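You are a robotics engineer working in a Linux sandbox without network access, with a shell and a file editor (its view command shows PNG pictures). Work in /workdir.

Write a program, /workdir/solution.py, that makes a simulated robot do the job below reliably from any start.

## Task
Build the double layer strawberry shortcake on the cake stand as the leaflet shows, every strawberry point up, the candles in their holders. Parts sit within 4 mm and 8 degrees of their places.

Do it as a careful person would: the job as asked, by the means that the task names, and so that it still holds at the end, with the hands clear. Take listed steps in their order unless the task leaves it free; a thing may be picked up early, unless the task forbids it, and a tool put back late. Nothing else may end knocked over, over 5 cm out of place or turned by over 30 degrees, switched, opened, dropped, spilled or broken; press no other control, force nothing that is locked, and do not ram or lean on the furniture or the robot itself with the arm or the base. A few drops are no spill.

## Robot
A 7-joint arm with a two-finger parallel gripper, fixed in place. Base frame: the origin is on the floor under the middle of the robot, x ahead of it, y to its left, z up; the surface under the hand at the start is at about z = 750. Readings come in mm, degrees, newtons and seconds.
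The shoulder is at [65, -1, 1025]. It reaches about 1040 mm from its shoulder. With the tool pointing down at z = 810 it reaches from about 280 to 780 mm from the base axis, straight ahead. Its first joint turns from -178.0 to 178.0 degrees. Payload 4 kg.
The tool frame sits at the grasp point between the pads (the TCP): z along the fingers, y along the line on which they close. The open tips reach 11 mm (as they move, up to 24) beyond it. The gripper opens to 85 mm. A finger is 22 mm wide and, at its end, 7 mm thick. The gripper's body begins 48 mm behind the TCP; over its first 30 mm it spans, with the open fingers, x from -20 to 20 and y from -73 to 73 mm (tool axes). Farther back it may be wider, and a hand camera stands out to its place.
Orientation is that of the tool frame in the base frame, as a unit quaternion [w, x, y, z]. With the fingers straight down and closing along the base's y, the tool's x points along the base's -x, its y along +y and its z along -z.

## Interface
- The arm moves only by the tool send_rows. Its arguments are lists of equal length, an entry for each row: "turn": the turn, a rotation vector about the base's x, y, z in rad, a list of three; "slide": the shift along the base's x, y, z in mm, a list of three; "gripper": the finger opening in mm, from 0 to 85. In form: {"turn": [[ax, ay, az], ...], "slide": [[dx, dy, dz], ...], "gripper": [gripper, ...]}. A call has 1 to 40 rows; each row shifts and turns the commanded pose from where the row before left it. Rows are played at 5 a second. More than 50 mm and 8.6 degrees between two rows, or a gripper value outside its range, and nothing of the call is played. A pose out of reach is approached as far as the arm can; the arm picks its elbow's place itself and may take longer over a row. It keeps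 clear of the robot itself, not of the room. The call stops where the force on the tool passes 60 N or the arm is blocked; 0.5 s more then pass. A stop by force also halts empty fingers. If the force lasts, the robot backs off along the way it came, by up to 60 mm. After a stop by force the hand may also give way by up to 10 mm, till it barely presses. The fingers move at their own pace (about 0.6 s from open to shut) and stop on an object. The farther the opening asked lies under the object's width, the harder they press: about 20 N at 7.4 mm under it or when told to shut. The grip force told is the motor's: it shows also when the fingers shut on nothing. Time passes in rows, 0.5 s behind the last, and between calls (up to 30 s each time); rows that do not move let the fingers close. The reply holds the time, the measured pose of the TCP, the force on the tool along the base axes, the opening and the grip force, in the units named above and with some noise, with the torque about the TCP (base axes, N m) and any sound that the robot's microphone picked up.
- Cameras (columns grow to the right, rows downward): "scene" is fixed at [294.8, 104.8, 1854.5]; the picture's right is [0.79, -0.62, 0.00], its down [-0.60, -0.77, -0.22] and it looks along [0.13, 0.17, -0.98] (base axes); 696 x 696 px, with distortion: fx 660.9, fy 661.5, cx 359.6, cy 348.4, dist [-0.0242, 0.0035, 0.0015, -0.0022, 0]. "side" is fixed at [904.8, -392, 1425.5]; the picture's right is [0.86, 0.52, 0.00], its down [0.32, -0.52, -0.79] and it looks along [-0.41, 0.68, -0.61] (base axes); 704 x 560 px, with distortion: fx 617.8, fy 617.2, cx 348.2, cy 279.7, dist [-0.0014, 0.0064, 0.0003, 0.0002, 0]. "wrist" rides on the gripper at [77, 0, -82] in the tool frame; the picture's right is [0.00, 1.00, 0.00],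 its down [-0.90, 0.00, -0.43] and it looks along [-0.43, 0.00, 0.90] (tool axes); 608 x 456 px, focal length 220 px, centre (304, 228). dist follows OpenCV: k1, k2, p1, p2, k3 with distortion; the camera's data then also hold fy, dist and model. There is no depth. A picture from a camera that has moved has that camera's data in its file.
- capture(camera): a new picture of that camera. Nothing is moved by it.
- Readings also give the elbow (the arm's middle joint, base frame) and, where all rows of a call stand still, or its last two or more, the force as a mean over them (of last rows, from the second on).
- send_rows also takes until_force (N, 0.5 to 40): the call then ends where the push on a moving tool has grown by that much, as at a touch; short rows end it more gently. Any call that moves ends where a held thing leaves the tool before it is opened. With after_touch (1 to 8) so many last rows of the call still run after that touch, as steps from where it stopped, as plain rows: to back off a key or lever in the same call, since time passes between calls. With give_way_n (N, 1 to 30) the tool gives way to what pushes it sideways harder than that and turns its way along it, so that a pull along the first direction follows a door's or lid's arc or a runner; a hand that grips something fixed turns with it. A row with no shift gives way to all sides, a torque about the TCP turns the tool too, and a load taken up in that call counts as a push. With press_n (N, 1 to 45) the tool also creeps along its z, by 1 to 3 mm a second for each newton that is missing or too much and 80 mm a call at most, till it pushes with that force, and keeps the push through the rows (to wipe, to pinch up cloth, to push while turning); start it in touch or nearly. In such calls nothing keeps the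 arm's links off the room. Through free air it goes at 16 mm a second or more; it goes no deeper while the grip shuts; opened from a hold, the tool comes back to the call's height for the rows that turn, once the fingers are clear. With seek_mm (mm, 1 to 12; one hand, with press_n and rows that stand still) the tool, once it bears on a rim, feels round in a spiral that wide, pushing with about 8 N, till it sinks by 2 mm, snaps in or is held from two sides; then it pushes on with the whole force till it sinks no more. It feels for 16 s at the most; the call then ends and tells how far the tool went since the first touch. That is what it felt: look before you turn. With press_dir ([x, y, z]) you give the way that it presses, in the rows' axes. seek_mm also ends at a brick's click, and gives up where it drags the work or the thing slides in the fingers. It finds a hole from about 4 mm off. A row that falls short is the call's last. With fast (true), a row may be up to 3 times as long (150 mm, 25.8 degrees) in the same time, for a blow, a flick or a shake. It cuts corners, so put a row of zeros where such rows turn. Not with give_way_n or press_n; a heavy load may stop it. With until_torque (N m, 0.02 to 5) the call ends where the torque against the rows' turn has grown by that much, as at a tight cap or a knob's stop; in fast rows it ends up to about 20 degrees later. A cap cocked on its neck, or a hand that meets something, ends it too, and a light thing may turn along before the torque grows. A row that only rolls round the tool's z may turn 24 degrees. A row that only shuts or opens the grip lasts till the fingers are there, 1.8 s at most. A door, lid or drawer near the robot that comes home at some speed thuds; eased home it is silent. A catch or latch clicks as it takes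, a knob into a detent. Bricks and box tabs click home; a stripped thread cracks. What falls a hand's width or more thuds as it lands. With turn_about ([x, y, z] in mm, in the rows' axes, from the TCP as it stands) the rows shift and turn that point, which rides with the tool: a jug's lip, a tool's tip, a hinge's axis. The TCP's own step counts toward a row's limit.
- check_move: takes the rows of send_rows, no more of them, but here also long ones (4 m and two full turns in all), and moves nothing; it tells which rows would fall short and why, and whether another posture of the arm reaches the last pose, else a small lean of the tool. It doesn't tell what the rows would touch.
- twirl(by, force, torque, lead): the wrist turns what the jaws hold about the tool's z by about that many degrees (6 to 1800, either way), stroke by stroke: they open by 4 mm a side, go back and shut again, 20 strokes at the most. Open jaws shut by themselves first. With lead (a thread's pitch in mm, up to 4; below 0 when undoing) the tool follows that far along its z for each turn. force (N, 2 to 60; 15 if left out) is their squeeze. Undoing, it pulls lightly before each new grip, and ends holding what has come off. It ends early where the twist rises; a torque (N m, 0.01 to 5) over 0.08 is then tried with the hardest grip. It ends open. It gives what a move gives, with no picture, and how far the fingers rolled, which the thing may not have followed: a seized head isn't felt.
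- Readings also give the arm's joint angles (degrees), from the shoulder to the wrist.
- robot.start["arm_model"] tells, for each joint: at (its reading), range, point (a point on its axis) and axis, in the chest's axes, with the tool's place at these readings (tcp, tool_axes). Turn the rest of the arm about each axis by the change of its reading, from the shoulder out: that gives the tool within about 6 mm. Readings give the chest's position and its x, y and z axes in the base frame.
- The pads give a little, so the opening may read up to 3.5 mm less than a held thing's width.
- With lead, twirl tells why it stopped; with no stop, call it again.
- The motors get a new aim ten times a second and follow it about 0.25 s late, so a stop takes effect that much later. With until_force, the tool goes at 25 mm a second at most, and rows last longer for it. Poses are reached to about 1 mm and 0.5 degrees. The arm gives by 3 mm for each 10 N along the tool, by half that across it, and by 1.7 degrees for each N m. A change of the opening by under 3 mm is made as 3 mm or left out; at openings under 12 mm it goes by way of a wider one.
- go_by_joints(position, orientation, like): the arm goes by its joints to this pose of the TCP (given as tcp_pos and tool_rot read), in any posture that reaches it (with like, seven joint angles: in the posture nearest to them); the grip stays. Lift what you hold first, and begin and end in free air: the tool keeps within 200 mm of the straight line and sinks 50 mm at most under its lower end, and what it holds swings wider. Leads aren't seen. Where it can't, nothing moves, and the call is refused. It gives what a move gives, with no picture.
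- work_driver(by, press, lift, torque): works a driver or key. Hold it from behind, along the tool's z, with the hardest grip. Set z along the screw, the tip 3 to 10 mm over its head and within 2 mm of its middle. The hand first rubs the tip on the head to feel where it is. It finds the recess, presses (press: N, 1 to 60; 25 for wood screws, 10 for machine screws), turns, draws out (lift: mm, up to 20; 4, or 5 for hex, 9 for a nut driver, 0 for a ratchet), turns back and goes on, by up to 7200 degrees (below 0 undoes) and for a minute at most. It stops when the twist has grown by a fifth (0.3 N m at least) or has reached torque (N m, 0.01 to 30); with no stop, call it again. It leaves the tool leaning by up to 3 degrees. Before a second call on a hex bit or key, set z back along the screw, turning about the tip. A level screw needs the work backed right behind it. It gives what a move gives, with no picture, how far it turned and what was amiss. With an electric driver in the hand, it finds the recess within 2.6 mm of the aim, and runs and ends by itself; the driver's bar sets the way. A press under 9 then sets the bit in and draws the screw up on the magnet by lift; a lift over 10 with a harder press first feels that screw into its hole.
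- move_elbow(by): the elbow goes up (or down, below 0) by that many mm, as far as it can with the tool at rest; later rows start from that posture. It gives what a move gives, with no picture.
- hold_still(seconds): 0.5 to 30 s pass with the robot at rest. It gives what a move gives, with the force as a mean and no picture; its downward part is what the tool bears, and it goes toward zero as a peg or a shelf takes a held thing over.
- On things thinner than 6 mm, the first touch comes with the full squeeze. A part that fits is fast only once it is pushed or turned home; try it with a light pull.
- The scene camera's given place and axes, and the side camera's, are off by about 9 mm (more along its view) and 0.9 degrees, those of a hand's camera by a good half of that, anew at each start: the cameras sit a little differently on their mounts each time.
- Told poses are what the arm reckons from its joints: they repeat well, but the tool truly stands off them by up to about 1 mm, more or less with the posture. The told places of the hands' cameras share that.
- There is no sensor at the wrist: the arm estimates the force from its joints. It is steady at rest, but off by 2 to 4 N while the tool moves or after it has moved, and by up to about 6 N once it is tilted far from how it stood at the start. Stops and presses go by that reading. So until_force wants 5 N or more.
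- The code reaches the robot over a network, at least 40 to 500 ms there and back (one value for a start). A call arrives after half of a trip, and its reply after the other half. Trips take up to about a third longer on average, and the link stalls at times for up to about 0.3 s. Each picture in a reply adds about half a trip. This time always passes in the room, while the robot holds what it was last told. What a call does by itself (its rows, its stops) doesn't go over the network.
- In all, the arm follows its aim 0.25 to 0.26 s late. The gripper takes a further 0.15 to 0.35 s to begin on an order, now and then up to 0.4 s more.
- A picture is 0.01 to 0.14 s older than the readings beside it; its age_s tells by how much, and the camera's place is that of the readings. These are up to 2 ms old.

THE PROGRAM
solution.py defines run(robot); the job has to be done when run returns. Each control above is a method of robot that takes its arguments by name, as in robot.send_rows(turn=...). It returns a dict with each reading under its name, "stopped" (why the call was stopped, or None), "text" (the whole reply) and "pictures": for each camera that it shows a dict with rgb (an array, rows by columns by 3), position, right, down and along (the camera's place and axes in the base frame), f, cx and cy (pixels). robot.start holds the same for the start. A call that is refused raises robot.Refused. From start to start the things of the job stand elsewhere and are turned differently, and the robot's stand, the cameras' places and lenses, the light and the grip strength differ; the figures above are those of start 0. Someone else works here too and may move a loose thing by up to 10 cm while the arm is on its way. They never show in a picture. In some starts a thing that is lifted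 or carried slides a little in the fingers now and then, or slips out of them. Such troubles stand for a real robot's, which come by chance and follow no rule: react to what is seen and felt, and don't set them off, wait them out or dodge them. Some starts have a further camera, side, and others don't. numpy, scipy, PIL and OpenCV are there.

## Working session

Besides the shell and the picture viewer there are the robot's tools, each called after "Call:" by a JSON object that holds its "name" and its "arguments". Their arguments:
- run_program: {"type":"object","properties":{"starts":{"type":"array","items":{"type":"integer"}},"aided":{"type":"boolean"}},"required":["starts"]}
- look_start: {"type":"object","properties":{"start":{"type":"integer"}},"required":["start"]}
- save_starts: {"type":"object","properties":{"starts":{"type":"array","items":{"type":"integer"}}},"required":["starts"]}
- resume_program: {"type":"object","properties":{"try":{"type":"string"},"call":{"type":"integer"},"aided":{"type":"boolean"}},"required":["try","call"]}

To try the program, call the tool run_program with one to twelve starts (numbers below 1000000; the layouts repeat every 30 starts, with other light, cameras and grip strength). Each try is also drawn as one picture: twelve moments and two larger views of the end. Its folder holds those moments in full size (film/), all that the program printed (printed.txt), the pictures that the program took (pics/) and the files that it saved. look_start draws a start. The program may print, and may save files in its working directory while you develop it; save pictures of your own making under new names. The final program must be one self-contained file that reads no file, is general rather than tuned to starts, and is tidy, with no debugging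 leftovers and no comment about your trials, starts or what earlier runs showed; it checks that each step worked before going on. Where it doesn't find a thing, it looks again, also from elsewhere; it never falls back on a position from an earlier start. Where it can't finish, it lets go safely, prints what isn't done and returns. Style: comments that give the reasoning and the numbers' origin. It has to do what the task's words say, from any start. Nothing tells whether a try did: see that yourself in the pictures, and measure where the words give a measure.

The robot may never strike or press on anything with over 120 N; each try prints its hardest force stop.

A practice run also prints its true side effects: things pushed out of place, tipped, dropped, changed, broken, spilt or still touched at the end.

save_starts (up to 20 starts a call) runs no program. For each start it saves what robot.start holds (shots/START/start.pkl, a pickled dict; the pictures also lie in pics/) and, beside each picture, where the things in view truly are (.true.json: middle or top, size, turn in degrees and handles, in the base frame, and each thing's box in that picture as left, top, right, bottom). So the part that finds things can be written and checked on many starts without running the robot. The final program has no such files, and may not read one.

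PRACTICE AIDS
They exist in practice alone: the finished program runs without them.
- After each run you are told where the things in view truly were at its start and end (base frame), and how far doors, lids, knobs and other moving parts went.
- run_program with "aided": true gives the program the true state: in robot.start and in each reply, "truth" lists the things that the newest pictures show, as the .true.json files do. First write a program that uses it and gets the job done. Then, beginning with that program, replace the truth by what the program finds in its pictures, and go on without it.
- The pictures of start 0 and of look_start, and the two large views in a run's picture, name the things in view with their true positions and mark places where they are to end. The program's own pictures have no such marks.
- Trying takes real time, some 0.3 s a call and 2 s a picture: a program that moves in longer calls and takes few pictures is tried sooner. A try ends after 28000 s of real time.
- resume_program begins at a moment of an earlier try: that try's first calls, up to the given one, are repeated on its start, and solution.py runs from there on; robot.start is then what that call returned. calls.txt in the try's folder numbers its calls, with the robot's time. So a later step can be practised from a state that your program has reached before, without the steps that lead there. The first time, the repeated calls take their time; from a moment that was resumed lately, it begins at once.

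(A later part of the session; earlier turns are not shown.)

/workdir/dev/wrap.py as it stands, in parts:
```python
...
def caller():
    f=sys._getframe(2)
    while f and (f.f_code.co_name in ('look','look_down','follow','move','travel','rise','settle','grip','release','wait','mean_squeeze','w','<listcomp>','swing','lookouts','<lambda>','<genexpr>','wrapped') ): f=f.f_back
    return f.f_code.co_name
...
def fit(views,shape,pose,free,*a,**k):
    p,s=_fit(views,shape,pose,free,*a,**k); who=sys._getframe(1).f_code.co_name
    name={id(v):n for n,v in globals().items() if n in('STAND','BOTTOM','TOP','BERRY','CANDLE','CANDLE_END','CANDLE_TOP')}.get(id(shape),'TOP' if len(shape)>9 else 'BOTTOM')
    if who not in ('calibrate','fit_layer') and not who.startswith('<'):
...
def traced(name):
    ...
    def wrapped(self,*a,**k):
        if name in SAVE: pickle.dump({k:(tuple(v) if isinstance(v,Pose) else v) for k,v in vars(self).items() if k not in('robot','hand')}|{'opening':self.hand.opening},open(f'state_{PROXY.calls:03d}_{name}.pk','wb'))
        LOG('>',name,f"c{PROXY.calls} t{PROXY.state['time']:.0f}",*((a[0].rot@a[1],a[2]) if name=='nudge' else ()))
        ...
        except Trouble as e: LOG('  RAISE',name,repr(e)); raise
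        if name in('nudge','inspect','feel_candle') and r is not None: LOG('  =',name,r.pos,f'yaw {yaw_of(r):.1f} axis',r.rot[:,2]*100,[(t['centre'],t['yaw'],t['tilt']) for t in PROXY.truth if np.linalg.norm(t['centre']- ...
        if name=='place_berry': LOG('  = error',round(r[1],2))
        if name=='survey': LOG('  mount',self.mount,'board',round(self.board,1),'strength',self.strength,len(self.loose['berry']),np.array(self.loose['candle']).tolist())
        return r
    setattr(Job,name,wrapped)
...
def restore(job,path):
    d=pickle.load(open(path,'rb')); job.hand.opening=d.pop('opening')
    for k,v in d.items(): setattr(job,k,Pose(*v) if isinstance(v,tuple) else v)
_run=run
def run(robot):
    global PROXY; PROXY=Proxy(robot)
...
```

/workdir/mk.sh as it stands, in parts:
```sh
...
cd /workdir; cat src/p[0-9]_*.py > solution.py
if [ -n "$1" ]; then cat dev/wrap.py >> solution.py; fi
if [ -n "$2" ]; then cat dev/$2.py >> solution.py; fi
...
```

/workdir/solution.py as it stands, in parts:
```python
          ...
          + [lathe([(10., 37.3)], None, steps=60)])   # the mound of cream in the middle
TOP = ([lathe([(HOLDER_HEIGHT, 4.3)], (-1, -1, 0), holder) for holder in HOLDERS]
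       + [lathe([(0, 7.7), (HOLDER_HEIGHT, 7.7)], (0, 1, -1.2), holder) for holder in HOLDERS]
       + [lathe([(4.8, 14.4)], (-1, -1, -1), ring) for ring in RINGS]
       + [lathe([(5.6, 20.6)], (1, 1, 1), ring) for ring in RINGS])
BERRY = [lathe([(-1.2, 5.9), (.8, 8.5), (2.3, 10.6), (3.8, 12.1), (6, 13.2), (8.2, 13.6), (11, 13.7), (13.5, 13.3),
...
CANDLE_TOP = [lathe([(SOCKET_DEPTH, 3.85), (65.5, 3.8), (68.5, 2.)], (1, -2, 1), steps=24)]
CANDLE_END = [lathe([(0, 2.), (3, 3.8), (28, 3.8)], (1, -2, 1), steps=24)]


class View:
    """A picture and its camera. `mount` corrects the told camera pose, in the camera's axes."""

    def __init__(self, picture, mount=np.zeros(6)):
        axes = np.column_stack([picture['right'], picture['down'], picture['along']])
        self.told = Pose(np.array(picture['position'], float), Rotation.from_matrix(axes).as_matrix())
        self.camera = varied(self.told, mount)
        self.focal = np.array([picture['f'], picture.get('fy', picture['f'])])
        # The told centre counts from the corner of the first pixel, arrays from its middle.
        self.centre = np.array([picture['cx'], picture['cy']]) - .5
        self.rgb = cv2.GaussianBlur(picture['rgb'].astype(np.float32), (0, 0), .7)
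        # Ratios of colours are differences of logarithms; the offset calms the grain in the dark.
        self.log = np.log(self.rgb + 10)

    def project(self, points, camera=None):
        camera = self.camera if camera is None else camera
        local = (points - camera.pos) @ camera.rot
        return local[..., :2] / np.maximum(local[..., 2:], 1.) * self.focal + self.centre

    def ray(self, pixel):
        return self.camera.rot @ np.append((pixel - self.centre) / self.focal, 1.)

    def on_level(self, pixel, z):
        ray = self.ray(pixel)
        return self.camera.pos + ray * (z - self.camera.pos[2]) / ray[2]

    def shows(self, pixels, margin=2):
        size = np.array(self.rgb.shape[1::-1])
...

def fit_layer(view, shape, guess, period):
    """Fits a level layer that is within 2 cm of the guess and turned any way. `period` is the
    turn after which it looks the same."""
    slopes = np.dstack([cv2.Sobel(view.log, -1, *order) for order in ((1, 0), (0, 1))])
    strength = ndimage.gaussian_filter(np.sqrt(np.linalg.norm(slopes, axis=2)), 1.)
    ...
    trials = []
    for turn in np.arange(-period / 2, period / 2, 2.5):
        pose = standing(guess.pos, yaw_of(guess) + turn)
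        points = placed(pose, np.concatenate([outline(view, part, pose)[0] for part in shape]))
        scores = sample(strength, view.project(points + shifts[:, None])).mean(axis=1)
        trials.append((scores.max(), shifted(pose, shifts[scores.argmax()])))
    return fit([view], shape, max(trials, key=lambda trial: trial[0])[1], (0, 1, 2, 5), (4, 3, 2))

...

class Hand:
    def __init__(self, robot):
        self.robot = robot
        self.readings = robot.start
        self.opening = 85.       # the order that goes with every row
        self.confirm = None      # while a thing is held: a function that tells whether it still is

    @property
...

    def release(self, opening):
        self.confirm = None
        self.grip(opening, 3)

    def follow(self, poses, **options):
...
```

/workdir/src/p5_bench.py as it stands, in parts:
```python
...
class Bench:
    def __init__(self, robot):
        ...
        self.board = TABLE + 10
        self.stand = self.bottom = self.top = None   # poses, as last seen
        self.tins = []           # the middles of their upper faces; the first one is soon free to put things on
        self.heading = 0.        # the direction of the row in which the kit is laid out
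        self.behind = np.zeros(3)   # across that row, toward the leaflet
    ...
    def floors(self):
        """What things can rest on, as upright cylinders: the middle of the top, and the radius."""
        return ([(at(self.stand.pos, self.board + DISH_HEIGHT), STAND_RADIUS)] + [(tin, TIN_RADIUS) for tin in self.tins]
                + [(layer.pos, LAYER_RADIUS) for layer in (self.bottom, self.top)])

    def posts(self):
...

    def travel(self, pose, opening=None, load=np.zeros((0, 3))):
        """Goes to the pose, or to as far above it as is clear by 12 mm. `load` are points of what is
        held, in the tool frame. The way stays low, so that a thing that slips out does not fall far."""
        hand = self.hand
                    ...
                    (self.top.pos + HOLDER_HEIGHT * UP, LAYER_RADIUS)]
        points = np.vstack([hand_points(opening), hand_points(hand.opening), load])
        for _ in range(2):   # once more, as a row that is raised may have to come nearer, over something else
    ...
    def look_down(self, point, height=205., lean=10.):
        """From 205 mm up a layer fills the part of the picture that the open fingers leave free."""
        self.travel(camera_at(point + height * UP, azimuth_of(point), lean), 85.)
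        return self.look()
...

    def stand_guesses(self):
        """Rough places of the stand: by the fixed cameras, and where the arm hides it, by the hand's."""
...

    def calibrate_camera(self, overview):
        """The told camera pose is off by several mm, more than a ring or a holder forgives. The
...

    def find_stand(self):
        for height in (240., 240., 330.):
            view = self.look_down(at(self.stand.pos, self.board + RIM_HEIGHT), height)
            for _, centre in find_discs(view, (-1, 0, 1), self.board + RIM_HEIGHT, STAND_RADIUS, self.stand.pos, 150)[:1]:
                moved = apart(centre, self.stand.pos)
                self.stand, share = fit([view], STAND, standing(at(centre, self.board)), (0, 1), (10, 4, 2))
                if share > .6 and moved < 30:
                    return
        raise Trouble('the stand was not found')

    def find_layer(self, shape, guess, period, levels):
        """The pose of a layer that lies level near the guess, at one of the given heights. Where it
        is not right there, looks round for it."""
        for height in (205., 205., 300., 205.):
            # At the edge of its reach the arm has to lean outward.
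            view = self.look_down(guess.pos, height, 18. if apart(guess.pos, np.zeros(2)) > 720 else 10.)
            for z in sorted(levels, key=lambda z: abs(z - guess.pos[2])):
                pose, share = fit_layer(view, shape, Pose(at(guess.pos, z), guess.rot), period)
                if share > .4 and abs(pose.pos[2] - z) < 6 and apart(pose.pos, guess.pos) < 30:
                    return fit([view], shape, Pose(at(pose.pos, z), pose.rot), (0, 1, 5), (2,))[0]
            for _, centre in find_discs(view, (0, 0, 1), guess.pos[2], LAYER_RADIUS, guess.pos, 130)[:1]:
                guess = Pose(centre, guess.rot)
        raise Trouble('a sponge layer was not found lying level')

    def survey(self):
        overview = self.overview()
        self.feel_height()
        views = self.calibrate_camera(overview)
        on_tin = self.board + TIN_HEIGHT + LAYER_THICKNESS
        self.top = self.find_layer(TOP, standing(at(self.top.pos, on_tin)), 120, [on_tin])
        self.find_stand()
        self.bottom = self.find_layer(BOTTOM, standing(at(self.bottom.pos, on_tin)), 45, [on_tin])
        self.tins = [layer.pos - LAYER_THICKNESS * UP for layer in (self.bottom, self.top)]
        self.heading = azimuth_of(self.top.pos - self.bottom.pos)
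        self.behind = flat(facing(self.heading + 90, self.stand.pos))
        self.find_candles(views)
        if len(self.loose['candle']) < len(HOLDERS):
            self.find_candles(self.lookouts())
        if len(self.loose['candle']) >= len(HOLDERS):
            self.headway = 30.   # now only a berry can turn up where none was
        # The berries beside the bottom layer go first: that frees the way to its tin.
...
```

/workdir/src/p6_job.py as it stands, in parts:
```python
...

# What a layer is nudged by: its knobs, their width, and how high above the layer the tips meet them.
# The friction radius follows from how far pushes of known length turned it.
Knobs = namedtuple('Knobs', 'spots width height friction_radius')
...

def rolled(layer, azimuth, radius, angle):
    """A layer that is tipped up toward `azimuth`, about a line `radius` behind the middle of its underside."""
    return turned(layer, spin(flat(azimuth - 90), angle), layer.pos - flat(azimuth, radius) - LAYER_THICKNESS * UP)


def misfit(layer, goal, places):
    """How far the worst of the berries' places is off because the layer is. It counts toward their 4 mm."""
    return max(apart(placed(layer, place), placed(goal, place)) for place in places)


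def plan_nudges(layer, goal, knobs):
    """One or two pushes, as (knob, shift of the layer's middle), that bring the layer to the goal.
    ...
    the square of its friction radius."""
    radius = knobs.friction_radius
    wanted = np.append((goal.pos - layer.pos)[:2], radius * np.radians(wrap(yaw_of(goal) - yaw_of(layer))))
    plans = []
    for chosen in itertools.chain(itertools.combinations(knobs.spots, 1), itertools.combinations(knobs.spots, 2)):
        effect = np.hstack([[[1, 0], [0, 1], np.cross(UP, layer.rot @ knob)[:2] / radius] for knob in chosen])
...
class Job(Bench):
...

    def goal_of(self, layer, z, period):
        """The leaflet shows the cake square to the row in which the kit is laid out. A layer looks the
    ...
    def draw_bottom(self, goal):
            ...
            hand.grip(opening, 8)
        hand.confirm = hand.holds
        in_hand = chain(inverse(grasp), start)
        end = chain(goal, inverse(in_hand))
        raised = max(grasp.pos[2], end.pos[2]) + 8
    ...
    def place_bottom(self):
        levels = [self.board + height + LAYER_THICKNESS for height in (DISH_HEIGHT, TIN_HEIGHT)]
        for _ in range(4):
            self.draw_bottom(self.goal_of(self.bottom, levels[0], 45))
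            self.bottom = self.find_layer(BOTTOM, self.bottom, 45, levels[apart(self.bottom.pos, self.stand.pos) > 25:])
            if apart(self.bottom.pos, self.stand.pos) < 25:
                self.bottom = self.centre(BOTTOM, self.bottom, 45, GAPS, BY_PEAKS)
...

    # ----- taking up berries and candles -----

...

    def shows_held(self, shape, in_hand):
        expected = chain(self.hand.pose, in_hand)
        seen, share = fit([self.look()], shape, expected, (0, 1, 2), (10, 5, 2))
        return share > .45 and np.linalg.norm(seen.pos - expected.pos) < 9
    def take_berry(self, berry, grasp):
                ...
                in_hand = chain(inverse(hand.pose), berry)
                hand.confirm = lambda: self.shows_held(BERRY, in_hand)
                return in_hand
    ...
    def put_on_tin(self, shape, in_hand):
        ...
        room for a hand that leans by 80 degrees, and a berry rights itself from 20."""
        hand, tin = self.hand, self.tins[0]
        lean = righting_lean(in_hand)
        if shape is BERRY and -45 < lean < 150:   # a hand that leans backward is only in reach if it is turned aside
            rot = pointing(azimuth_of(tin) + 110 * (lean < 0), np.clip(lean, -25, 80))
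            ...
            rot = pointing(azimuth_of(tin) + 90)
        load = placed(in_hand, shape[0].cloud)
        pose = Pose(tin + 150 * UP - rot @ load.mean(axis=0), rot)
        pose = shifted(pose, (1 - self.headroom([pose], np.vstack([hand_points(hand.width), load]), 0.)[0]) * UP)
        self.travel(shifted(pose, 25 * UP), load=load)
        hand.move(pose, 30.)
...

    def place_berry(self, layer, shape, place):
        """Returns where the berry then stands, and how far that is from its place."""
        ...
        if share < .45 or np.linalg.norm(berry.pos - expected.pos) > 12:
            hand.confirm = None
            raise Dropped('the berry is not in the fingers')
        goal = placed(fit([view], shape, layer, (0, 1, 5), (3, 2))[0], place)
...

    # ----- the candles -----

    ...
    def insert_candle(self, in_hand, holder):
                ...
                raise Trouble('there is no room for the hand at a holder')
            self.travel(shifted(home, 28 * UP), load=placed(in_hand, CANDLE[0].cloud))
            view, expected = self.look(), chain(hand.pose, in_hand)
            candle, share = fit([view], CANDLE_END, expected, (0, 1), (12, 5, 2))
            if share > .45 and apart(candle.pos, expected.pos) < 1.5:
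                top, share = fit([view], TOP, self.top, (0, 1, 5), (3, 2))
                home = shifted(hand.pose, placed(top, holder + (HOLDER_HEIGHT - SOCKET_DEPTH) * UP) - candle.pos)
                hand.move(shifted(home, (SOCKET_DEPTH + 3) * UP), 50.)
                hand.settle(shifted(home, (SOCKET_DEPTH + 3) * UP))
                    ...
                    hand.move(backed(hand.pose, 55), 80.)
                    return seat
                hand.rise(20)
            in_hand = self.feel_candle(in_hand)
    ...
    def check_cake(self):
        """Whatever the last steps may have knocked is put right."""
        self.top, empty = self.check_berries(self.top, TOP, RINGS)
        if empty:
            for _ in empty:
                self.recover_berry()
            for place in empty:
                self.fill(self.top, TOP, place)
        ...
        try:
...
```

```bash
cd /workdir; cat >> dev/s9.py <<'EOF'
np.set_printoptions(precision=1)
for r in ('runs/054_start10','runs/054_start2','runs/054_start13','runs/054_start7'):
    print(r)
    for x in R:
        if x[0]==r and x[1]=='TOP' and x[2]: print('  eb',x[3],'dl',x[4],'ds',x[5])
EOF
python dev/s9.py runs/054_* | tail -32; grep "fit check_berries BERRY" runs/054_start7/log.txt | cut -c25-160 | head -14
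```

```text
runs/054_start10
  eb [0.3 1.9] dl [ 0.7 -0.3] ds [-0.5  0.1]
  eb [0.2 1. ] dl [ 0.9 -0.8] ds [-0.7 -0.1]
  eb [ 0.7 -1.3] dl [ 1.4 -1.7] ds [-0.2 -0.7]
  eb [-1.5  1.2] dl [ 1.3 -0.6] ds [-0.5 -0.2]
  eb [-1.8 -0.5] dl [ 1.6 -0. ] ds [-0.1 -0.7]
  eb [-1.3  0.2] dl [ 1.6 -0. ] ds [-0.1 -0.6]
  eb [-0.6  0.3] dl [ 1.4 -0.2] ds [ 0.5 -0.5]
  eb [-0.1  0.1] dl [ 0.7 -0. ] ds [-0.5  0.6]
runs/054_start2
  eb [-2.   0.7] dl [-0.4  0.4] ds [-0.5  0.2]
  eb [ 0.3 -1.3] dl [-0.3 -0.1] ds [-0.2 -0.4]
  eb [-0.8  0.1] dl [ 0.1 -0.1] ds [-0.1 -0.2]
  eb [-0.3 -0.7] dl [0. 0.] ds [-0.1 -0.6]
  eb [ 0.6 -1.4] dl [0.4 0.7] ds [ 0.4 -0.3]
  eb [-1.3  0.1] dl [-0.1  0.3] ds [-0.4  0.4]
  eb [ 0.1 -0.2] dl [0.2 0.1] ds [-0.3  0.5]
runs/054_start13
  eb [-1.5  2.3] dl [ 0.5 -0.3] ds [-0.3 -0.3]
  eb [-0.3  2.2] dl [ 0.3 -0.3] ds [-0.3 -0.4]
  eb [ 0.4 -0. ] dl [ 0.5 -0.7] ds [ 0.7 -0.9]
  eb [-0.   0.5] dl [0.1 0.5] ds [-0.2 -0.1]
  eb [-1.  -0.5] dl [-0.9  0.7] ds [ 0.3 -1.3]
  eb [-0.3 -0. ] dl [-0.4 -0. ] ds [ 1.5 -1. ]
  eb [-0.6 -0.6] dl [-0.1  0.7] ds [-0.1  0.7]
runs/054_start7
  eb [1.2 2.3] dl [0.1 0.1] ds [-0.6  0.3]
  eb [ 0.5 -1. ] dl [0.3 0. ] ds [ 0.3 -0.5]
  eb [-1.  -0.2] dl [0.3 0.4] ds [-0.7  0.3]
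  eb [-0.8 -1. ] dl [-0.3  0.4] ds [-0.1 -0.6]
  eb [ 0.3 -1.1] dl [0.4 0.6] ds [ 0.9 -0.2]
  eb [-0.9 -0.6] dl [0.7 0.1] ds [-0.8  1. ]
RRY [645.3 347.2 824.3] moved [0.6 1.2 0. ] yaw 0.0 tilt 0.0 share 0.84 | vs truth [ 0.3 -0.8 -0.7] tilt 0
RRY [623.6 400.8 824.3] moved [0.5 0.8 0. ] yaw 0.0 tilt 0.0 share 0.87 | vs truth [-0.4 -0.2 -0.7] tilt 0
RRY [568.1 421.9 824.3] moved [-1.5 -1.   0. ] yaw 0.0 tilt 0.0 share 0.94 | vs truth [ 0.1 -0.1 -0.7] tilt 0
RRY [514.3 400.5 824.3] moved [-1.3 -0.7  0. ] yaw 0.0 tilt 0.0 share 0.87 | vs truth [-0.7  0.5 -0.7] tilt 0
RRY [491.5 347.7 824.3] moved [-1.2  0.   0. ] yaw 0.0 tilt 0.0 share 0.89 | vs truth [-0.5 -0.3 -0.7] tilt 0
RRY [515.5 292.5 824.3] moved [ 1.1 -1.2  0. ] yaw 0.0 tilt 0.0 share 0.90 | vs truth [-0.5 -0.5 -0.7] tilt 0
RRY [566.8 272.1 824.3] moved [-1.1  1.2  0. ] yaw 0.0 tilt 0.0 share 0.87 | vs truth [-0.2 -0.9 -0.7] tilt 0
RRY [620.5 292.8 824.3] moved [-1.4  0.2  0. ] yaw 0.0 tilt 0.0 share 0.91 | vs truth [-0.5 -0.2 -0.7] tilt 0
RRY [623.3 296.6 894.9] moved [ 0.5 -0.6  0. ] yaw 0.0 tilt 0.0 share 0.86 | vs truth [ 2.3  2.6 69.9] tilt 0
RRY [639.6 368.1 894.9] moved [0.6 0.7 0. ] yaw 0.0 tilt 0.0 share 0.89 | vs truth [ 0.6  0.1 -1.1] tilt 0
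RRY [586.7 417.8 894.9] moved [0.4 1.3 0. ] yaw 0.0 tilt 0.0 share 0.87 | vs truth [-0.3 -0.2 -1.1] tilt 0
RRY [516.9 395.6 894.9] moved [-0.5  0.2  0. ] yaw 0.0 tilt 0.0 share 0.90 | vs truth [-0.1 -0.4 -1.1] tilt 0
RRY [501.7 325.2 894.9] moved [ 0.4 -0.   0. ] yaw 0.0 tilt 0.0 share 0.89 | vs truth [-0.3 -0.8 -1.1] tilt 0
RRY [554.8 276.2 894.9] moved [0.8 0.  0. ] yaw 0.0 tilt 0.0 share 0.84 | vs truth [-0.2 -0.8 -1.1] tilt 0
```

```bash
cd /workdir; cat > dev/s7.py <<'EOF'
exec(open('dev/s3.py').read().split("if __name__")[0])
import re,time
from multiprocessing import Pool
def one(r):
    log=open(r+'/log.txt').read(); out=[]; rng=np.random.default_rng(0); C=[]
    for blk in log.split('\n#')[1:]:
        n=int(blk.split()[0])
        if 'find_stand' in blk.split('\n')[0] or 'overview' in blk.split('\n')[0]:
            v,d=V(glob.glob(f'{r}/{n:03d}_*.pkl')[0]); C.append([round(float(c),2) for c,_ in find_discs(v,(-1,0,1),790,STAND_RADIUS,np.array([555,355,0.]),150)[:2]])
        m=re.search(r'fit (place_berry|insert_candle|draw_bottom|pinch_holder) (BOTTOM|TOP) \[(.*?)\].*?yaw (\S+)',blk)
        if not m or '= error' in blk: continue
        v,d=V(glob.glob(f'{r}/{n:03d}_*.pkl')[0]); pose=standing(list(map(float,m[3].split())),float(m[4])); shape=globals()[m[2]]; per=45 if m[2]=='BOTTOM' else 120
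        T=[t for t in d['truth'] if m[2].lower() in t['name']]
        if not T or apart(T[0]['centre'],pose.pos)>5: continue
        t=time.process_time(); p,s=fit_layer(v,shape,pose,per); out.append((m[1]+m[2]+' true',apart(p.pos,pose.pos),time.process_time()-t))
        q=shifted(pose,flat(rng.uniform(0,360),rng.uniform(15,100))); p,s=fit_layer(v,shape,q,per); out.append((m[1]+m[2]+' off',apart(p.pos,q.pos),0))
    return out,C
with Pool(8) as p: A=p.map(one,sys.argv[1:])
R=sum((a[0] for a in A),[]); print([a[1] for a in A])
for k in sorted({x[0] for x in R}): print(k,sum(x[0]==k for x in R),np.quantile([x[1] for x in R if x[0]==k],[0,.01,.1,.5,.9,.99,1]).round(1).tolist(),np.max([x[2] for x in R if x[0]==k]).round(1))
EOF
python dev/s7.py runs/054_* runs/061_* runs/060_*
```

```text
[[[0.66], [0.61]], [[0.66], [0.62]], [[0.68], [0.63]], [[0.67], [0.63]], [[0.66], [0.62]], [[0.65], [0.6]], [[0.65], [0.59]], [[0.68], [0.62]], [[0.63], [0.6]], [[0.65], [0.61]], [[0.68], [0.63]], [[0.67], [0.61]], [[0.66], [0.6]], [[0.68], [0.62]], [[0.66], [0.71], [0.65]], [[0.63], [0.6]], [[0.65], [0.6]], [[0.67], [0.59], [0.61]], [[0.65], [0.61]], [[0.68], [0.62]], [[0.67], [0.62]], [[0.66], [0.61]], [[0.63], [0.6]], [[0.65], [0.6]], [[0.68], [0.62], [0.61]], [[0.67], [0.61]]]
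draw_bottomBOTTOM off 29 [10.4, 11.2, 16.7, 18.6, 28.1, 28.4, 28.4] 0
draw_bottomBOTTOM true 29 [0.0, 0.0, 0.0, 0.1, 0.4, 0.5, 0.5] 0.3
insert_candleTOP off 35 [5.9, 6.1, 8.6, 16.9, 25.4, 27.3, 27.4] 0
insert_candleTOP true 35 [0.1, 0.1, 0.1, 0.3, 0.9, 1.1, 1.1] 0.5
pinch_holderTOP off 13 [9.2, 9.6, 13.0, 14.8, 24.7, 25.4, 25.4] 0
pinch_holderTOP true 13 [0.0, 0.0, 0.1, 0.2, 0.4, 0.4, 0.4] 0.6
place_berryBOTTOM off 90 [8.0, 8.2, 14.3, 18.4, 25.1, 28.1, 28.4] 0
place_berryBOTTOM true 90 [0.0, 0.1, 0.1, 0.5, 1.6, 2.6, 5.5] 0.2
place_berryTOP off 75 [3.4, 4.0, 9.0, 17.3, 26.1, 29.1, 30.3] 0
place_berryTOP true 75 [0.0, 0.0, 0.1, 0.4, 0.8, 1.3, 1.5] 0.6
```

```bash
cd /workdir; rm -rf src_old2; cp -r src src_old2; python - <<'EOF'
exec(open('dev/sub.py').read())
# ---- kit
sub('2','''CANDLE_END = [lathe([(0, 2.), (3, 3.8), (28, 3.8)], (1, -2, 1), steps=24)]
''','''CANDLE_END = [lathe([(0, 2.), (3, 3.8), (28, 3.8)], (1, -2, 1), steps=24)]

# What a layer is nudged by: its knobs, their width, and how high above the layer the tips meet them.
# The friction radius follows from how far pushes of known length turn it.
Knobs = namedtuple('Knobs', 'spots width height friction_radius')
BY_PEAKS = Knobs(PEAKS, 26.5, 8., 82.)
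BY_HOLDERS = Knobs(HOLDERS, 15.4, 6., 59.)


class Layer:
    """A sponge layer, and where it was last seen. It serves wherever a pose does."""

    def __init__(self, shape, period, places, knobs):
        self.shape = shape
        self.period = period    # it looks the same after a turn by so much
        self.places = places    # of its berries
        self.knobs = knobs
        self.pos = self.rot = None
        self.tin = None         # the middle of its tin's upper face
        self.touched = False    # until it is, it lies right over that tin

    @property
    def pose(self):
        return Pose(self.pos, self.rot)

    def note(self, pose):
        self.pos, self.rot = pose
        if not self.touched:
            self.tin = self.pos - LAYER_THICKNESS * UP
''')
sub('2','''TOP = ([lathe([(HOLDER_HEIGHT, 4.3)], (-1, -1, 0), holder) for holder in HOLDERS]
       + [lathe([(0, 7.7), (HOLDER_HEIGHT, 7.7)], (0, 1, -1.2), holder) for holder in HOLDERS]
       + [lathe([(4.8, 14.4)], (-1, -1, -1), ring) for ring in RINGS]
''','''TOP_HOLDERS = ([lathe([(HOLDER_HEIGHT, 4.3)], (-1, -1, 0), holder) for holder in HOLDERS]
               + [lathe([(0, 7.7), (HOLDER_HEIGHT, 7.7)], (0, 1, -1.2), holder) for holder in HOLDERS])
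TOP = (TOP_HOLDERS + [lathe([(4.8, 14.4)], (-1, -1, -1), ring) for ring in RINGS]
''')
# ---- vision
sub('3','''def fit_layer(view, shape, guess, period):
    """Fits a level layer that is within 2 cm of the guess and turned any way. `period` is the
    turn after which it looks the same."""
''','''def fit_layer(view, layer, z):
    """Fits a layer that lies level at about this height, within 2 cm of where it was and turned any way."""
''')
sub('3','''    for turn in np.arange(-period / 2, period / 2, 2.5):
        pose = standing(guess.pos, yaw_of(guess) + turn)
        points = placed(pose, np.concatenate([outline(view, part, pose)[0] for part in shape]))''','''    for turn in np.arange(-layer.period / 2, layer.period / 2, 2.5):
        pose = standing(at(layer.pos, z), yaw_of(layer) + turn)
        points = placed(pose, np.concatenate([outline(view, part, pose)[0] for part in layer.shape]))''')
sub('3',"return fit([view], shape, max(trials,","return fit([view], layer.shape, max(trials,")
# ---- hand
sub('4','''        self.confirm = None      # while a thing is held: a function that tells whether it still is
''','''        self.load = None         # while a thing is held: points on its outside, in the tool frame,
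        self.confirm = None      # and a function that tells whether it still is
        self.forget()
''')
sub('4','''    def release(self, opening):
        self.confirm = None
        self.grip(opening, 3)
''','''    def carry(self, load=(), confirm=None):
        self.load, self.confirm = np.reshape(load, (-1, 3)), confirm or self.holds

    def forget(self):
        self.load, self.confirm = np.zeros((0, 3)), None

    def release(self, opening):
        self.forget()
        self.grip(opening, 3)
''')
sub('4','''        self.load = None         # while a thing is held: points on its outside, in the tool frame,
        self.confirm = None      # and a function that tells whether it still is
        self.forget()
''','''        self.load = np.zeros((0, 3))   # while a thing is held: points on its outside, in the tool frame,
        self.confirm = None            # and a function that tells whether it still is
''')
sub('4',"        self.opening = 85.       # the order","        self.opening = 85.             # the order")
sub('4','''                self.confirm = None
                raise Dropped''','''                self.forget()
                raise Dropped''')
sub('4','''class Hand:
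''','''def hop(start, end):
    """The rows of a quick move that rises 20 mm above its higher end, crosses over and comes down.
    The three parts overlap, which saves time and keeps what is held from swinging."""
    rows = max(12, len(line(start, Pose(at(end.pos, start.pos[2]), end.rot), 210.)))
    across = [between(start, end, share) for share in np.pad(ease(rows), (3, 1), constant_values=(0, 1))]
    first, last = start.pos[2], end.pos[2]
    top = max(first, last) + 20
    heights = np.concatenate([first + (top - first) * ease(7), np.full(rows - 7, top), top + (last - top) * ease(4)])
    return [Pose(at(row.pos, z), row.rot) for row, z in zip(across, heights)]


class Hand:
''')
# ---- bench
sub('5','''        self.stand = self.bottom = self.top = None   # poses, as last seen
        self.tins = []           # the middles of their upper faces; the first one is soon free to put things on
''','''        self.stand = None        # its pose, as last seen
        self.bottom = Layer(BOTTOM, 45, GAPS, BY_PEAKS)
        self.top = Layer(TOP, 120, RINGS, BY_HOLDERS)
''')
sub('5','''        return ([(at(self.stand.pos, self.board + DISH_HEIGHT), STAND_RADIUS)] + [(tin, TIN_RADIUS) for tin in self.tins]
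                + [(layer.pos, LAYER_RADIUS) for layer in (self.bottom, self.top)])
''','''        floors = [(at(self.stand.pos, self.board + DISH_HEIGHT), STAND_RADIUS)]
        for layer in (self.bottom, self.top):
            floors += [(layer.tin, TIN_RADIUS), (layer.pos, LAYER_RADIUS)]
        return floors
''')
sub('5','''    def travel(self, pose, opening=None, load=np.zeros((0, 3))):
        """Goes to the pose, or to as far above it as is clear by 12 mm. `load` are points of what is
        held, in the tool frame. The way stays low, so that a thing that slips out does not fall far."""''','''    def travel(self, pose, opening=None):
        """Goes to the pose, or to as far above it as is clear by 12 mm, with the fingers at this opening.
        The way stays low, so that a thing that slips out does not fall far."""''')
sub('5',"hand_points(hand.opening), load])","hand_points(hand.opening), hand.load])")
sub('5',"azimuth_of(point), lean), 85.)","azimuth_of(point), lean), None if self.hand.confirm else 85.)")
s=open('src/p5_bench.py').read()
a=s.index('    def stand_guesses'); b=s.index('    def calibrate_camera')
s=s[:a]+'''    def rims(self, view, around, span=150):
        """Roughly where the picture shows the stand, by its blue rim: a list of one place or none."""
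        discs = find_discs(view, (-1, 0, 1), self.board + RIM_HEIGHT, STAND_RADIUS, around, span)
        # The rim's contrast with the board is about 0.6.
        return [at(centre, self.board) for contrast, centre in discs[:1] if contrast > .3]

    def stand_guesses(self):
        """Rough places of the stand: by the fixed cameras, and where the arm hides it, by the hand's."""
        for picture in self.robot.start['pictures'].values():
            yield from self.rims(View(picture), np.zeros(3), 900)
        for turn in (0, 45, -45, 90, -90):
            azimuth = azimuth_of(self.robot.start['tcp_pos']) + turn
            self.hand.swing(camera_at(flat(azimuth, 560) + (TABLE + 450) * UP, azimuth, 15))
            yield from self.rims(self.look(), np.zeros(3), 900)

    def overview(self):
        """Finds the stand and the two layers, roughly, from high above. Returns the picture."""
        for guess in self.stand_guesses():
            # From a little nearer than the stand, the berries in front of it are clear of the fingers.
            azimuth = azimuth_of(guess)
            self.hand.swing(camera_at(at(guess - flat(azimuth, 70), TABLE + 440), azimuth, 15))
            self.hand.wait(.5)
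            view = self.look()
            for stand in self.rims(view, guess):
                discs = find_discs(view, (0, 0, 1), self.board + TIN_HEIGHT + LAYER_THICKNESS, LAYER_RADIUS, guess, 450)
                layers = [centre for _, centre in discs if apart(centre, stand) > 200][:2]
                if len(layers) == 2:
                    # Only the top layer has yellow holders near its middle.
                    around = np.array([[7 * UP + flat(a, r) for a in range(0, 360, 5)] for r in range(15, 45, 3)])
                    layers.sort(key=lambda centre: sample(pinkness(view), view.project(centre + around)).min())
                    self.stand = standing(stand)
                    self.top.note(standing(layers[0]))
                    self.bottom.note(standing(layers[1]))
                    return view
        raise Trouble('the stand and the two layers were not found')

    def feel_height(self):
        """Pictures tell heights only to 2 mm, too little for a pinch that ends 2 mm above the sponge.
        So the shut fingers touch the empty dish; shutting them also shows the gripper's full force."""
        hand = self.hand
        for _ in range(3):
            dish = Pose(self.stand.pos + (DISH_HEIGHT + TIP) * UP, pointing(azimuth_of(self.stand.pos)))
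            self.travel(shifted(dish, 120 * UP), 0.)
            hand.move(shifted(dish, 25 * UP))
            self.strength = hand.squeeze
            touched = not hand.move(shifted(dish, -30 * UP), 8., until_force=6)
            board = hand.pose.pos[2] - TIP - DISH_HEIGHT
            hand.rise(110)
            # Had the stand been moved meanwhile, the touch may have been on its rim.
            for stand in self.rims(self.look_down(self.stand.pos, 330.), self.stand.pos):
                self.stand = standing(stand)
                if touched and apart(stand, dish.pos) < 70:
                    self.board = board
                    return
        raise Trouble('the dish of the stand was not felt')

'''+s[b:]
a=s.index('    def find_stand'); b=s.index('        self.heading = azimuth_of')
s=s[:a]+'''    def find_stand(self):
        for height in (270., 270., 360.):
            view = self.look_down(at(self.stand.pos, self.board), height)
            for stand in self.rims(view, self.stand.pos):
                moved = apart(stand, self.stand.pos)
                self.stand, share = fit([view], STAND, standing(stand), (0, 1), (10, 4, 2))
                if share > .55 and moved < 30:
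                    return
        raise Trouble('the stand was not found')

    def find_layer(self, layer, *levels):
        """Notes the pose of a layer that lies level at one of these heights. Where it is not just
        where it was, looks round for it."""
        for height in (205., 205., 300., 205.):
            # At the edge of its reach the arm has to lean outward.
            view = self.look_down(at(layer.pos, levels[0]), height, 18. if apart(layer.pos, np.zeros(2)) > 720 else 10.)
            for z in levels:
                pose, share = fit_layer(view, layer, z)
                if share > .38 and abs(pose.pos[2] - z) < 6 and apart(pose.pos, layer.pos) < 30:
                    layer.note(fit([view], layer.shape, Pose(at(pose.pos, z), pose.rot), (0, 1, 5), (2,))[0])
                    return
            for _, centre in find_discs(view, (0, 0, 1), levels[0], LAYER_RADIUS, layer.pos, 130)[:1]:
                layer.note(Pose(centre, layer.rot))
        raise Trouble('a sponge layer was not found lying level')

    def approach(self, layer, pose, opening=None):
        """Brings the tool to a pose just over a layer, and returns a picture from there. If that does
        not show the layer where it was, it is looked up anew, and the hand follows it."""
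        self.travel(pose, opening)
        view, before = self.look(), layer.pos
        if apart(fit_layer(view, layer, before[2])[0].pos, before) < 4:
            return view
        self.find_layer(layer, before[2])
        by = layer.pos - before
        if apart(before, self.stand.pos) < 25:   # it went with the stand, and so did all else on it
            self.stand = shifted(self.stand, by)
            self.fixed = {name: [foot + by for foot in feet] for name, feet in self.fixed.items()}
            if layer is self.top:
                self.bottom.note(shifted(self.bottom, by))
        self.travel(shifted(pose, by), opening)
        return self.look()

    def survey(self):
        overview = self.overview()
        self.feel_height()
        views = self.calibrate_camera(overview)
        on_tin = self.board + TIN_HEIGHT + LAYER_THICKNESS
        self.find_layer(self.top, on_tin)
        self.find_stand()
        self.find_layer(self.bottom, on_tin)
'''+s[b:]
open('src/p5_bench.py','w').write(s)

s=open('src/p6_job.py').read()
a=s.index('\n# What a layer is nudged by'); b=s.index('def rolled')
s=s[:a]+'\n'+s[b:]
a=s.index('    def goal_of'); b=s.index('    # ----- taking up berries and candles')
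s=s[:a]+'''    def goal_of(self, layer, z):
        """The leaflet shows the cake square to the row in which the kit is laid out. Of the turns
        that look like that, the layer gets the smallest."""
        return standing(at(self.stand.pos, z), yaw_of(layer) + wrap(self.heading - yaw_of(layer), layer.period))

    def nudge(self, layer, knob, push):
        """Pushes a peak or a holder with the inside of one open finger; a pinch would squash the layer out of true."""
        hand, knobs = self.hand, layer.knobs
        spot, along = placed(layer, knob), push / np.linalg.norm(push)
        astride = Pose(spot + (TIP + knobs.height) * UP, pointing(facing(azimuth_of(push) + 90, spot)))
        self.travel(shifted(astride, 30 * UP), knobs.width + 12)
        hand.move(astride, 60.)
        turn = np.degrees(np.cross(spot - layer.pos, push)[2] / knobs.friction_radius ** 2)
        layer.note(standing(layer.pos + push, yaw_of(layer) + turn))
        # Finger, arm and cream give by 2.4 mm together before the layer starts to slide.
        touch = shifted(astride, ((hand.width - knobs.width) / 2 + 2.4) * along)
        hand.follow(line(astride, touch, 15.) + line(touch, shifted(touch, placed(layer, knob) - spot), 8.))
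        hand.move(shifted(hand.pose, -3 * along), 30.)
        hand.rise(25)

    def centre(self, layer):
        """Nudges a layer that lies on the stand, or on the cake, into its place."""
        for slack in (1.2, 1.2, 1.4, 1.6, 1.8, 2., 2.4, 2.8, 3.2, 3.6):
            goal = self.goal_of(layer, layer.pos[2])
            if misfit(layer, goal) < slack:
                return
            for knob, push in plan_nudges(layer, goal):
                self.nudge(layer, knob, push)
            self.find_layer(layer, layer.pos[2])
        raise Trouble('a layer could not be centred')

    def draw_bottom(self, z):
        """The layer is too wide for the fingers and too soft to be held out by its edge. So one cream
        peak is pinched and raised just over the stand's rim, and the layer is drawn along by it."""
        hand, layer, goal = self.hand, self.bottom, self.goal_of(self.bottom, z)
        lead = azimuth_of(goal.pos - layer.pos) - (yaw_of(layer) + yaw_of(goal)) / 2
        peak = min(PEAKS, key=lambda peak: abs(wrap(azimuth_of(peak) - lead)))
        azimuth = facing(yaw_of(layer) + azimuth_of(peak), placed(layer, peak))
        grasp = Pose(peak + (TIP + 2.3) * UP, pointing(azimuth - yaw_of(layer)))   # in the layer's frame
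        self.approach(layer, shifted(chain(layer, grasp), 50 * UP), 40.)
        start, end = chain(layer, grasp), chain(goal, grasp)
        layer.touched = True
        hand.move(start, 60.)
        # The peak gives slowly. Steps of 3 mm end at 6 to 9 N, which holds it and leaves no mark.
        for opening in (25, 22, 19):
            hand.grip(opening, 8)
        hand.carry()
        raised = max(start.pos[2], end.pos[2]) + 8
        with contextlib.suppress(Dropped):
            hand.move(Pose(at(start.pos, raised), start.rot), 20.)
            # Drawn faster than about 25 mm/s, the layer takes the loose tin along.
            hand.move(Pose(at(end.pos, raised), end.rot), 22.)
            hand.move(shifted(end, UP), 20.)
        left = chain(hand.pose, inverse(grasp))
        layer.note(standing(at(left.pos, layer.pos[2]), yaw_of(left)))
        hand.release(40)
        hand.rise(45)

    def place_bottom(self):
        layer = self.bottom
        in_dish, on_tin = (self.board + height + LAYER_THICKNESS for height in (DISH_HEIGHT, TIN_HEIGHT))
        for _ in range(4):
            self.draw_bottom(in_dish)
            self.find_stand()
            # Within 25 mm of the middle it has come off the rim.
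            self.find_layer(layer, in_dish if apart(layer.pos, self.stand.pos) < 25 else on_tin)
            if apart(layer.pos, self.stand.pos) < 25:
                self.centre(layer)
                return
        raise Trouble('the bottom layer could not be drawn onto the stand')

    def pinch_holder(self, holder, firmer):
        """The holders are all that the top layer can be taken by. A pinch of 6 to 7.5 N carries its
        4.7 N and leaves no dent; the openings that give it were measured with grippers of 17 to 34 N.
        Returns the tool's pose in the layer's frame."""
        hand, layer = self.hand, self.top
        # Leaning by 11 degrees keeps the far layer in reach; the lower corners of the tips just clear it.
        # The pads sit 1 mm inward, the way in which the holder creeps between them.
        rot = pointing(azimuth_of(holder), 11)
        grasp = Pose(holder - flat(azimuth_of(holder)) + 3.7 * UP - TIP * rot[:, 2], rot)
        view = self.approach(layer, shifted(chain(layer, grasp), 25 * UP), 26.)
        layer.note(fit([view], TOP_HOLDERS, layer.pose, (0, 1), (4, 2))[0])
        layer.touched = True
        hand.move(chain(layer, grasp), 50.)
        hand.settle(chain(layer, grasp))
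        for less in (0, .35, .7, 1.05):
            hand.grip(np.interp(self.strength, (20, 28), (10.6, 11.5)) - firmer - less, 1)
            hand.wait(.5)   # the first squeeze is twice as hard, till the sponge has given way
            if hand.squeeze > 6:
                hand.carry()
                return grasp
            hand.release(26)
            hand.wait(1.5)
        raise Trouble('the top layer could not be gripped')

    def carry_top(self, z, firmer):
        """One holder cannot hold the layer level. So it is rolled up over the edge of its tin till it
        hangs, carried that way, and rolled down again from the two farthest peaks. The holder creeps
        out of the pads by up to 1 mm a second, so all this is one brisk move."""
        hand, layer = self.hand, self.top
        holder = max(HOLDERS, key=lambda holder: apart(placed(layer, holder), np.zeros(2)))
        grasp = self.pinch_holder(holder, firmer)
        goal = self.goal_of(layer, z)
        outward = flat(yaw_of(layer) + azimuth_of(holder))
        edge = TIN_RADIUS + (layer.pos - layer.tin) @ outward if layer.pos[2] > layer.tin[2] + 20 else LAYER_RADIUS
        # It rises off the edge in the last third of the roll, when it nearly hangs.
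        up = [shifted(rolled(layer, holder, edge, HANG * s), (min(1, 4 * s) + 10 * max(0, 3 * s - 2) ** 2) * UP) for s in ease(10)]
        down = [shifted(rolled(goal, holder, 83., HANG * (1 - s)), (5 - 4.5 * s) * UP) for s in np.append(0, ease(11))]
        up, down = ([chain(pose, grasp) for pose in poses] for poses in (up, down))
        with contextlib.suppress(Dropped):
            hand.follow(up + hop(up[-1], down[0]) + down[1:])
        left = chain(hand.pose, inverse(grasp))
        layer.note(standing(at(left.pos, z if apart(left.pos, goal.pos) < 150 else layer.pos[2]), yaw_of(left)))
        hand.release(26)
        hand.wait(1.5)
        hand.move(backed(hand.pose, 30), 60.)

    def place_top(self):
        layer = self.top
        on_cake = self.bottom.pos[2] + PEAK_HEIGHT + LAYER_THICKNESS
        for attempt in range(4):
            self.carry_top(on_cake, .2 * attempt)
            if layer.pos[2] == on_cake:
                self.fixed['berry'] = []   # the lower ones are out of view now
                self.find_layer(layer, on_cake)
                self.centre(layer)
                return
            # It slipped out early, and lies on its tin again or on the board.
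            self.find_layer(layer, layer.tin[2] + LAYER_THICKNESS, self.board + LAYER_THICKNESS)
        raise Trouble('the top layer could not be carried onto the cake')

'''+s[b:]
open('src/p6_job.py','w').write(s)
sub('6','''def rolled(layer, azimuth, radius, angle):
    """A layer that is tipped up toward `azimuth`, about a line `radius` behind the middle of its underside."""
''','''def rolled(layer, holder, radius, angle):
    """A layer that is tipped up by this holder, about a line `radius` behind the middle of its underside."""
    azimuth = yaw_of(layer) + azimuth_of(holder)
''')
sub('6','def misfit(layer, goal, places):','def misfit(layer, goal):')
sub('6','placed(goal, place)) for place in places)','placed(goal, place)) for place in layer.places)')
sub('6','def plan_nudges(layer, goal, knobs):','def plan_nudges(layer, goal):')
sub('6','    radius = knobs.friction_radius\n','    spots, radius = layer.knobs.spots, layer.knobs.friction_radius\n')
sub('6','itertools.combinations(knobs.spots, 1), itertools.combinations(knobs.spots, 2)','itertools.combinations(spots, 1), itertools.combinations(spots, 2)')
sub('6',"hand.confirm = lambda: self.shows_held(BERRY, in_hand)","hand.carry(placed(in_hand, BERRY[0].cloud), lambda: self.shows_held(in_hand))")
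sub('6',"def shows_held(self, shape, in_hand):",'def shows_held(self, in_hand):\n        """A berry is gripped too lightly for the force to tell whether it is still there."""')
sub('6',"fit([self.look()], shape, expected, (0, 1, 2), (10, 5, 2))","fit([self.look()], BERRY, expected, (0, 1, 2), (10, 5, 2))")
sub('6','''        hand.confirm = hand.holds
        return chain(inverse(hand.pose), candle)
''','''        in_hand = chain(inverse(hand.pose), candle)
        hand.carry(placed(in_hand, CANDLE[0].cloud))
        return in_hand
''')
sub('6','''        hand, tin = self.hand, self.tins[0]
        lean''','''        hand, tin = self.hand, self.bottom.tin
        lean''')
sub('6','''        load = placed(in_hand, shape[0].cloud)
        pose = Pose(tin + 150 * UP - rot @ load.mean(axis=0), rot)
        pose = shifted(pose, (1 - self.headroom([pose], np.vstack([hand_points(hand.width), load]), 0.)[0]) * UP)
        self.travel(shifted(pose, 25 * UP), load=load)''','''        pose = Pose(tin + 150 * UP - rot @ hand.load.mean(axis=0), rot)
        pose = shifted(pose, (1 - self.headroom([pose], np.vstack([hand_points(hand.width), hand.load]), 0.)[0]) * UP)
        self.travel(shifted(pose, 25 * UP))''')
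s=open('src/p6_job.py').read()
a=s.index('    def place_berry'); b=s.index('    # ----- the candles')
s=s[:a]+'''    def place_berry(self, layer, place):
        """Returns where the berry then stands."""
        hand = self.hand
        goal = placed(layer, place)
        # Between peaks and next to holders, the fingers have room on the line through the cake's middle.
        rot = pointing(facing(azimuth_of(goal - layer.pos) + 90, goal))
        in_hand = self.pick_berry(twist_of(Pose(goal, rot)))
        view = self.approach(layer, holding(in_hand, goal + 40 * UP, rot))
        goal, expected = placed(layer, place), chain(hand.pose, in_hand)
        berry, share = fit([view], BERRY, expected, (0, 1), (10, 5, 2))
        if apart(berry.pos, expected.pos) > 1.3:   # it slid, and its size in the picture has to tell how far down
            berry, share = fit([view], BERRY, berry, (0, 1, 2), (4, 2, 2))
        if share < .45 or np.linalg.norm(berry.pos - expected.pos) > 12:
            hand.forget()
            raise Dropped('the berry is not in the fingers')
        down = shifted(hand.pose, goal - berry.pos)
        hand.move(shifted(down, 9 * UP), 50.)
        hand.settle(shifted(down, 9 * UP))
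        hand.move(shifted(down, .5 * UP), 30.)
        hand.release(37)
        hand.rise(45)
        berry, share = fit([self.look()], BERRY, standing(goal), (0, 1))
        if share < .55:
            raise Dropped('the berry does not stand in its place')
        return berry.pos

    def fill(self, layer, place):
        """A berry that stands too far off is taken up and set down again. It has 1.8 mm of play in a
        ring; with the layer's own error that keeps it well within 4 mm. The slack grows with each try."""
        slack = 1.8
        for _ in range(10):
            try:
                foot = self.place_berry(layer, place)
            except Dropped:
                self.recover_berry()
                continue
            if apart(foot, placed(layer, place)) < slack:
                self.fixed['berry'].append(foot)
                return
            self.loose['berry'].insert(0, foot)
            slack = min(slack + .4, 3.)
        raise Trouble('a berry could not be placed')

    def check_berries(self, layer):
        """Looks at all places at once. Returns those that hold no standing berry."""
        view = self.approach(layer, camera_at(layer.pos + 230 * UP, azimuth_of(layer.pos), 8.), 85.)
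        self.fixed['berry'], empty = [], []
        for place in layer.places:
            berry, share = fit([view], BERRY, standing(placed(layer, place)), (0, 1), (4, 2))
            if share > .55 and apart(berry.pos, placed(layer, place)) < 3:
                self.fixed['berry'].append(berry.pos)
            else:
                empty.append(place)
        return empty

    def lay_berries(self, layer, empty):
        for _ in range(4):
            for place in empty:
                self.fill(layer, place)
            empty = self.check_berries(layer)
            if not empty:
                return
            for _ in empty:
                self.recover_berry()
        raise Trouble('not all berries stayed in their places')

'''+s[b:]
open('src/p6_job.py','w').write(s)
sub('6','''        hand, tin = self.hand, self.tins[0]
        rot = pointing(azimuth_of(tin), righting_lean(in_hand))
        self.travel(holding(in_hand, tin + 15 * UP, rot), load=placed(in_hand, CANDLE[0].cloud))''','''        hand, tin = self.hand, self.bottom.tin
        rot = pointing(azimuth_of(tin), righting_lean(in_hand))
        self.travel(holding(in_hand, tin + 15 * UP, rot))''')
sub('6','''        for _ in range(4):
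            seat = placed(self.top, holder + (HOLDER_HEIGHT - SOCKET_DEPTH) * UP)
            rots = [pointing(azimuth_of(self.top.pos) + turn, righting_lean(in_hand)) for turn in (0, 25, -25, 50, -50)]
            home = self.clearest([holding(in_hand, seat, rot) for rot in rots], 18., 0.)''','''        seat = holder + (HOLDER_HEIGHT - SOCKET_DEPTH) * UP
        for _ in range(4):
            rots = [pointing(azimuth_of(self.top.pos) + turn, righting_lean(in_hand)) for turn in (0, 25, -25, 50, -50)]
            home = self.clearest([holding(in_hand, placed(self.top, seat), rot) for rot in rots], 18., 0.)''')
sub('6','''            self.travel(shifted(home, 28 * UP), load=placed(in_hand, CANDLE[0].cloud))
            view, expected = self.look(), chain(hand.pose, in_hand)
''','''            view = self.approach(self.top, shifted(home, 28 * UP))
            expected = chain(hand.pose, in_hand)
''')
sub('6','''                top, share = fit([view], TOP, self.top, (0, 1, 5), (3, 2))
                home = shifted(hand.pose, placed(top, holder + (HOLDER_HEIGHT - SOCKET_DEPTH) * UP) - candle.pos)
''','''                # Candle and holders are measured in one picture, so that the arm's and the camera's errors cancel.
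                foot = placed(fit([view], TOP_HOLDERS, self.top.pose, (0, 1), (4, 2))[0], seat)
                home = shifted(hand.pose, foot - candle.pos)
''')
sub('6',"                    return seat\n","                    return foot\n")
sub('6','''        self.top, empty = self.check_berries(self.top, TOP, RINGS)
        if empty:
            for _ in empty:
                self.recover_berry()
            for place in empty:
                self.fill(self.top, TOP, place)
''','''        self.lay_berries(self.top, [])
''')
sub('6',"        hand.confirm = None\n        if hand.holds():","        hand.forget()\n        if hand.holds():")
sub('6','''    steps = [('finding the parts', job.survey), ('the bottom layer', job.place_bottom),
             ('the eight lower berries', job.lay_lower_berries), ('the top layer', job.place_top),
             ('the six upper berries', job.lay_upper_berries), ('the candles', job.place_candles),
             ('the last check', job.check_cake)]''','''    steps = [('finding the parts', job.survey),
             ('the bottom layer', job.place_bottom),
             ('the eight lower berries', lambda: job.lay_berries(job.bottom, GAPS)),
             ('the top layer', job.place_top),
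             ('the six upper berries', lambda: job.lay_berries(job.top, RINGS)),
             ('the candles', job.place_candles),
             ('the last check', job.check_cake)]''')
# dev wrapper
w='dev/wrap.py'
sub(w,"{k:(tuple(v) if isinstance(v,Pose) else v) for k,v in vars(self).items()","{k:(tuple(v) if isinstance(v,Pose) else [v.pos,v.rot,v.tin,v.touched] if isinstance(v,Layer) else v) for k,v in vars(self).items()")
sub(w,"    for k,v in d.items(): setattr(job,k,Pose(*v) if isinstance(v,tuple) else v)","    for k,v in d.items():\n        if k in('top','bottom'): L=getattr(job,k); L.pos,L.rot,L.tin,L.touched=v\n        else: setattr(job,k,Pose(*v) if isinstance(v,tuple) else v)")
sub(w,"if name=='place_berry': LOG('  = error',round(r[1],2))","if name=='place_berry': LOG('  = error',round(apart(r,placed(*a)),2))\n        if name=='nudge': r=a[0]")
sub(w,"        if name in('nudge','inspect','feel_candle') and r is not None:","        if name=='nudge': r=a[0]\n        if name in('nudge','inspect','feel_candle') and r is not None:")
sub(w,"\n        if name=='nudge': r=a[0]\n        if name=='survey'","\n        if name=='survey'")
sub(w,"'look','look_down',","'look','look_down','approach',")
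sub(w,"'TOP' if len(shape)>9 else 'BOTTOM')","'BOTTOM' if len(shape)==9 else 'TOP')")
EOF
grep -n "tins\|confirm\|, TOP,\|, BOTTOM," src/*.py; ./mk.sh dev; python -m pyflakes solution.py 2>&1 | head
```

```text
src/p4_hand.py:97:        self.confirm = None            # and a function that tells whether it still is
src/p4_hand.py:132:    def carry(self, load=(), confirm=None):
src/p4_hand.py:133:        self.load, self.confirm = np.reshape(load, (-1, 3)), confirm or self.holds
src/p4_hand.py:136:        self.load, self.confirm = np.zeros((0, 3)), None
src/p4_hand.py:162:            if self.confirm and (stopped or not self.holds()) and not self.confirm():
src/p5_bench.py:86:        self.travel(camera_at(point + height * UP, azimuth_of(point), lean), None if self.hand.confirm else 85.)
python3.13: No module named pyflakes
```

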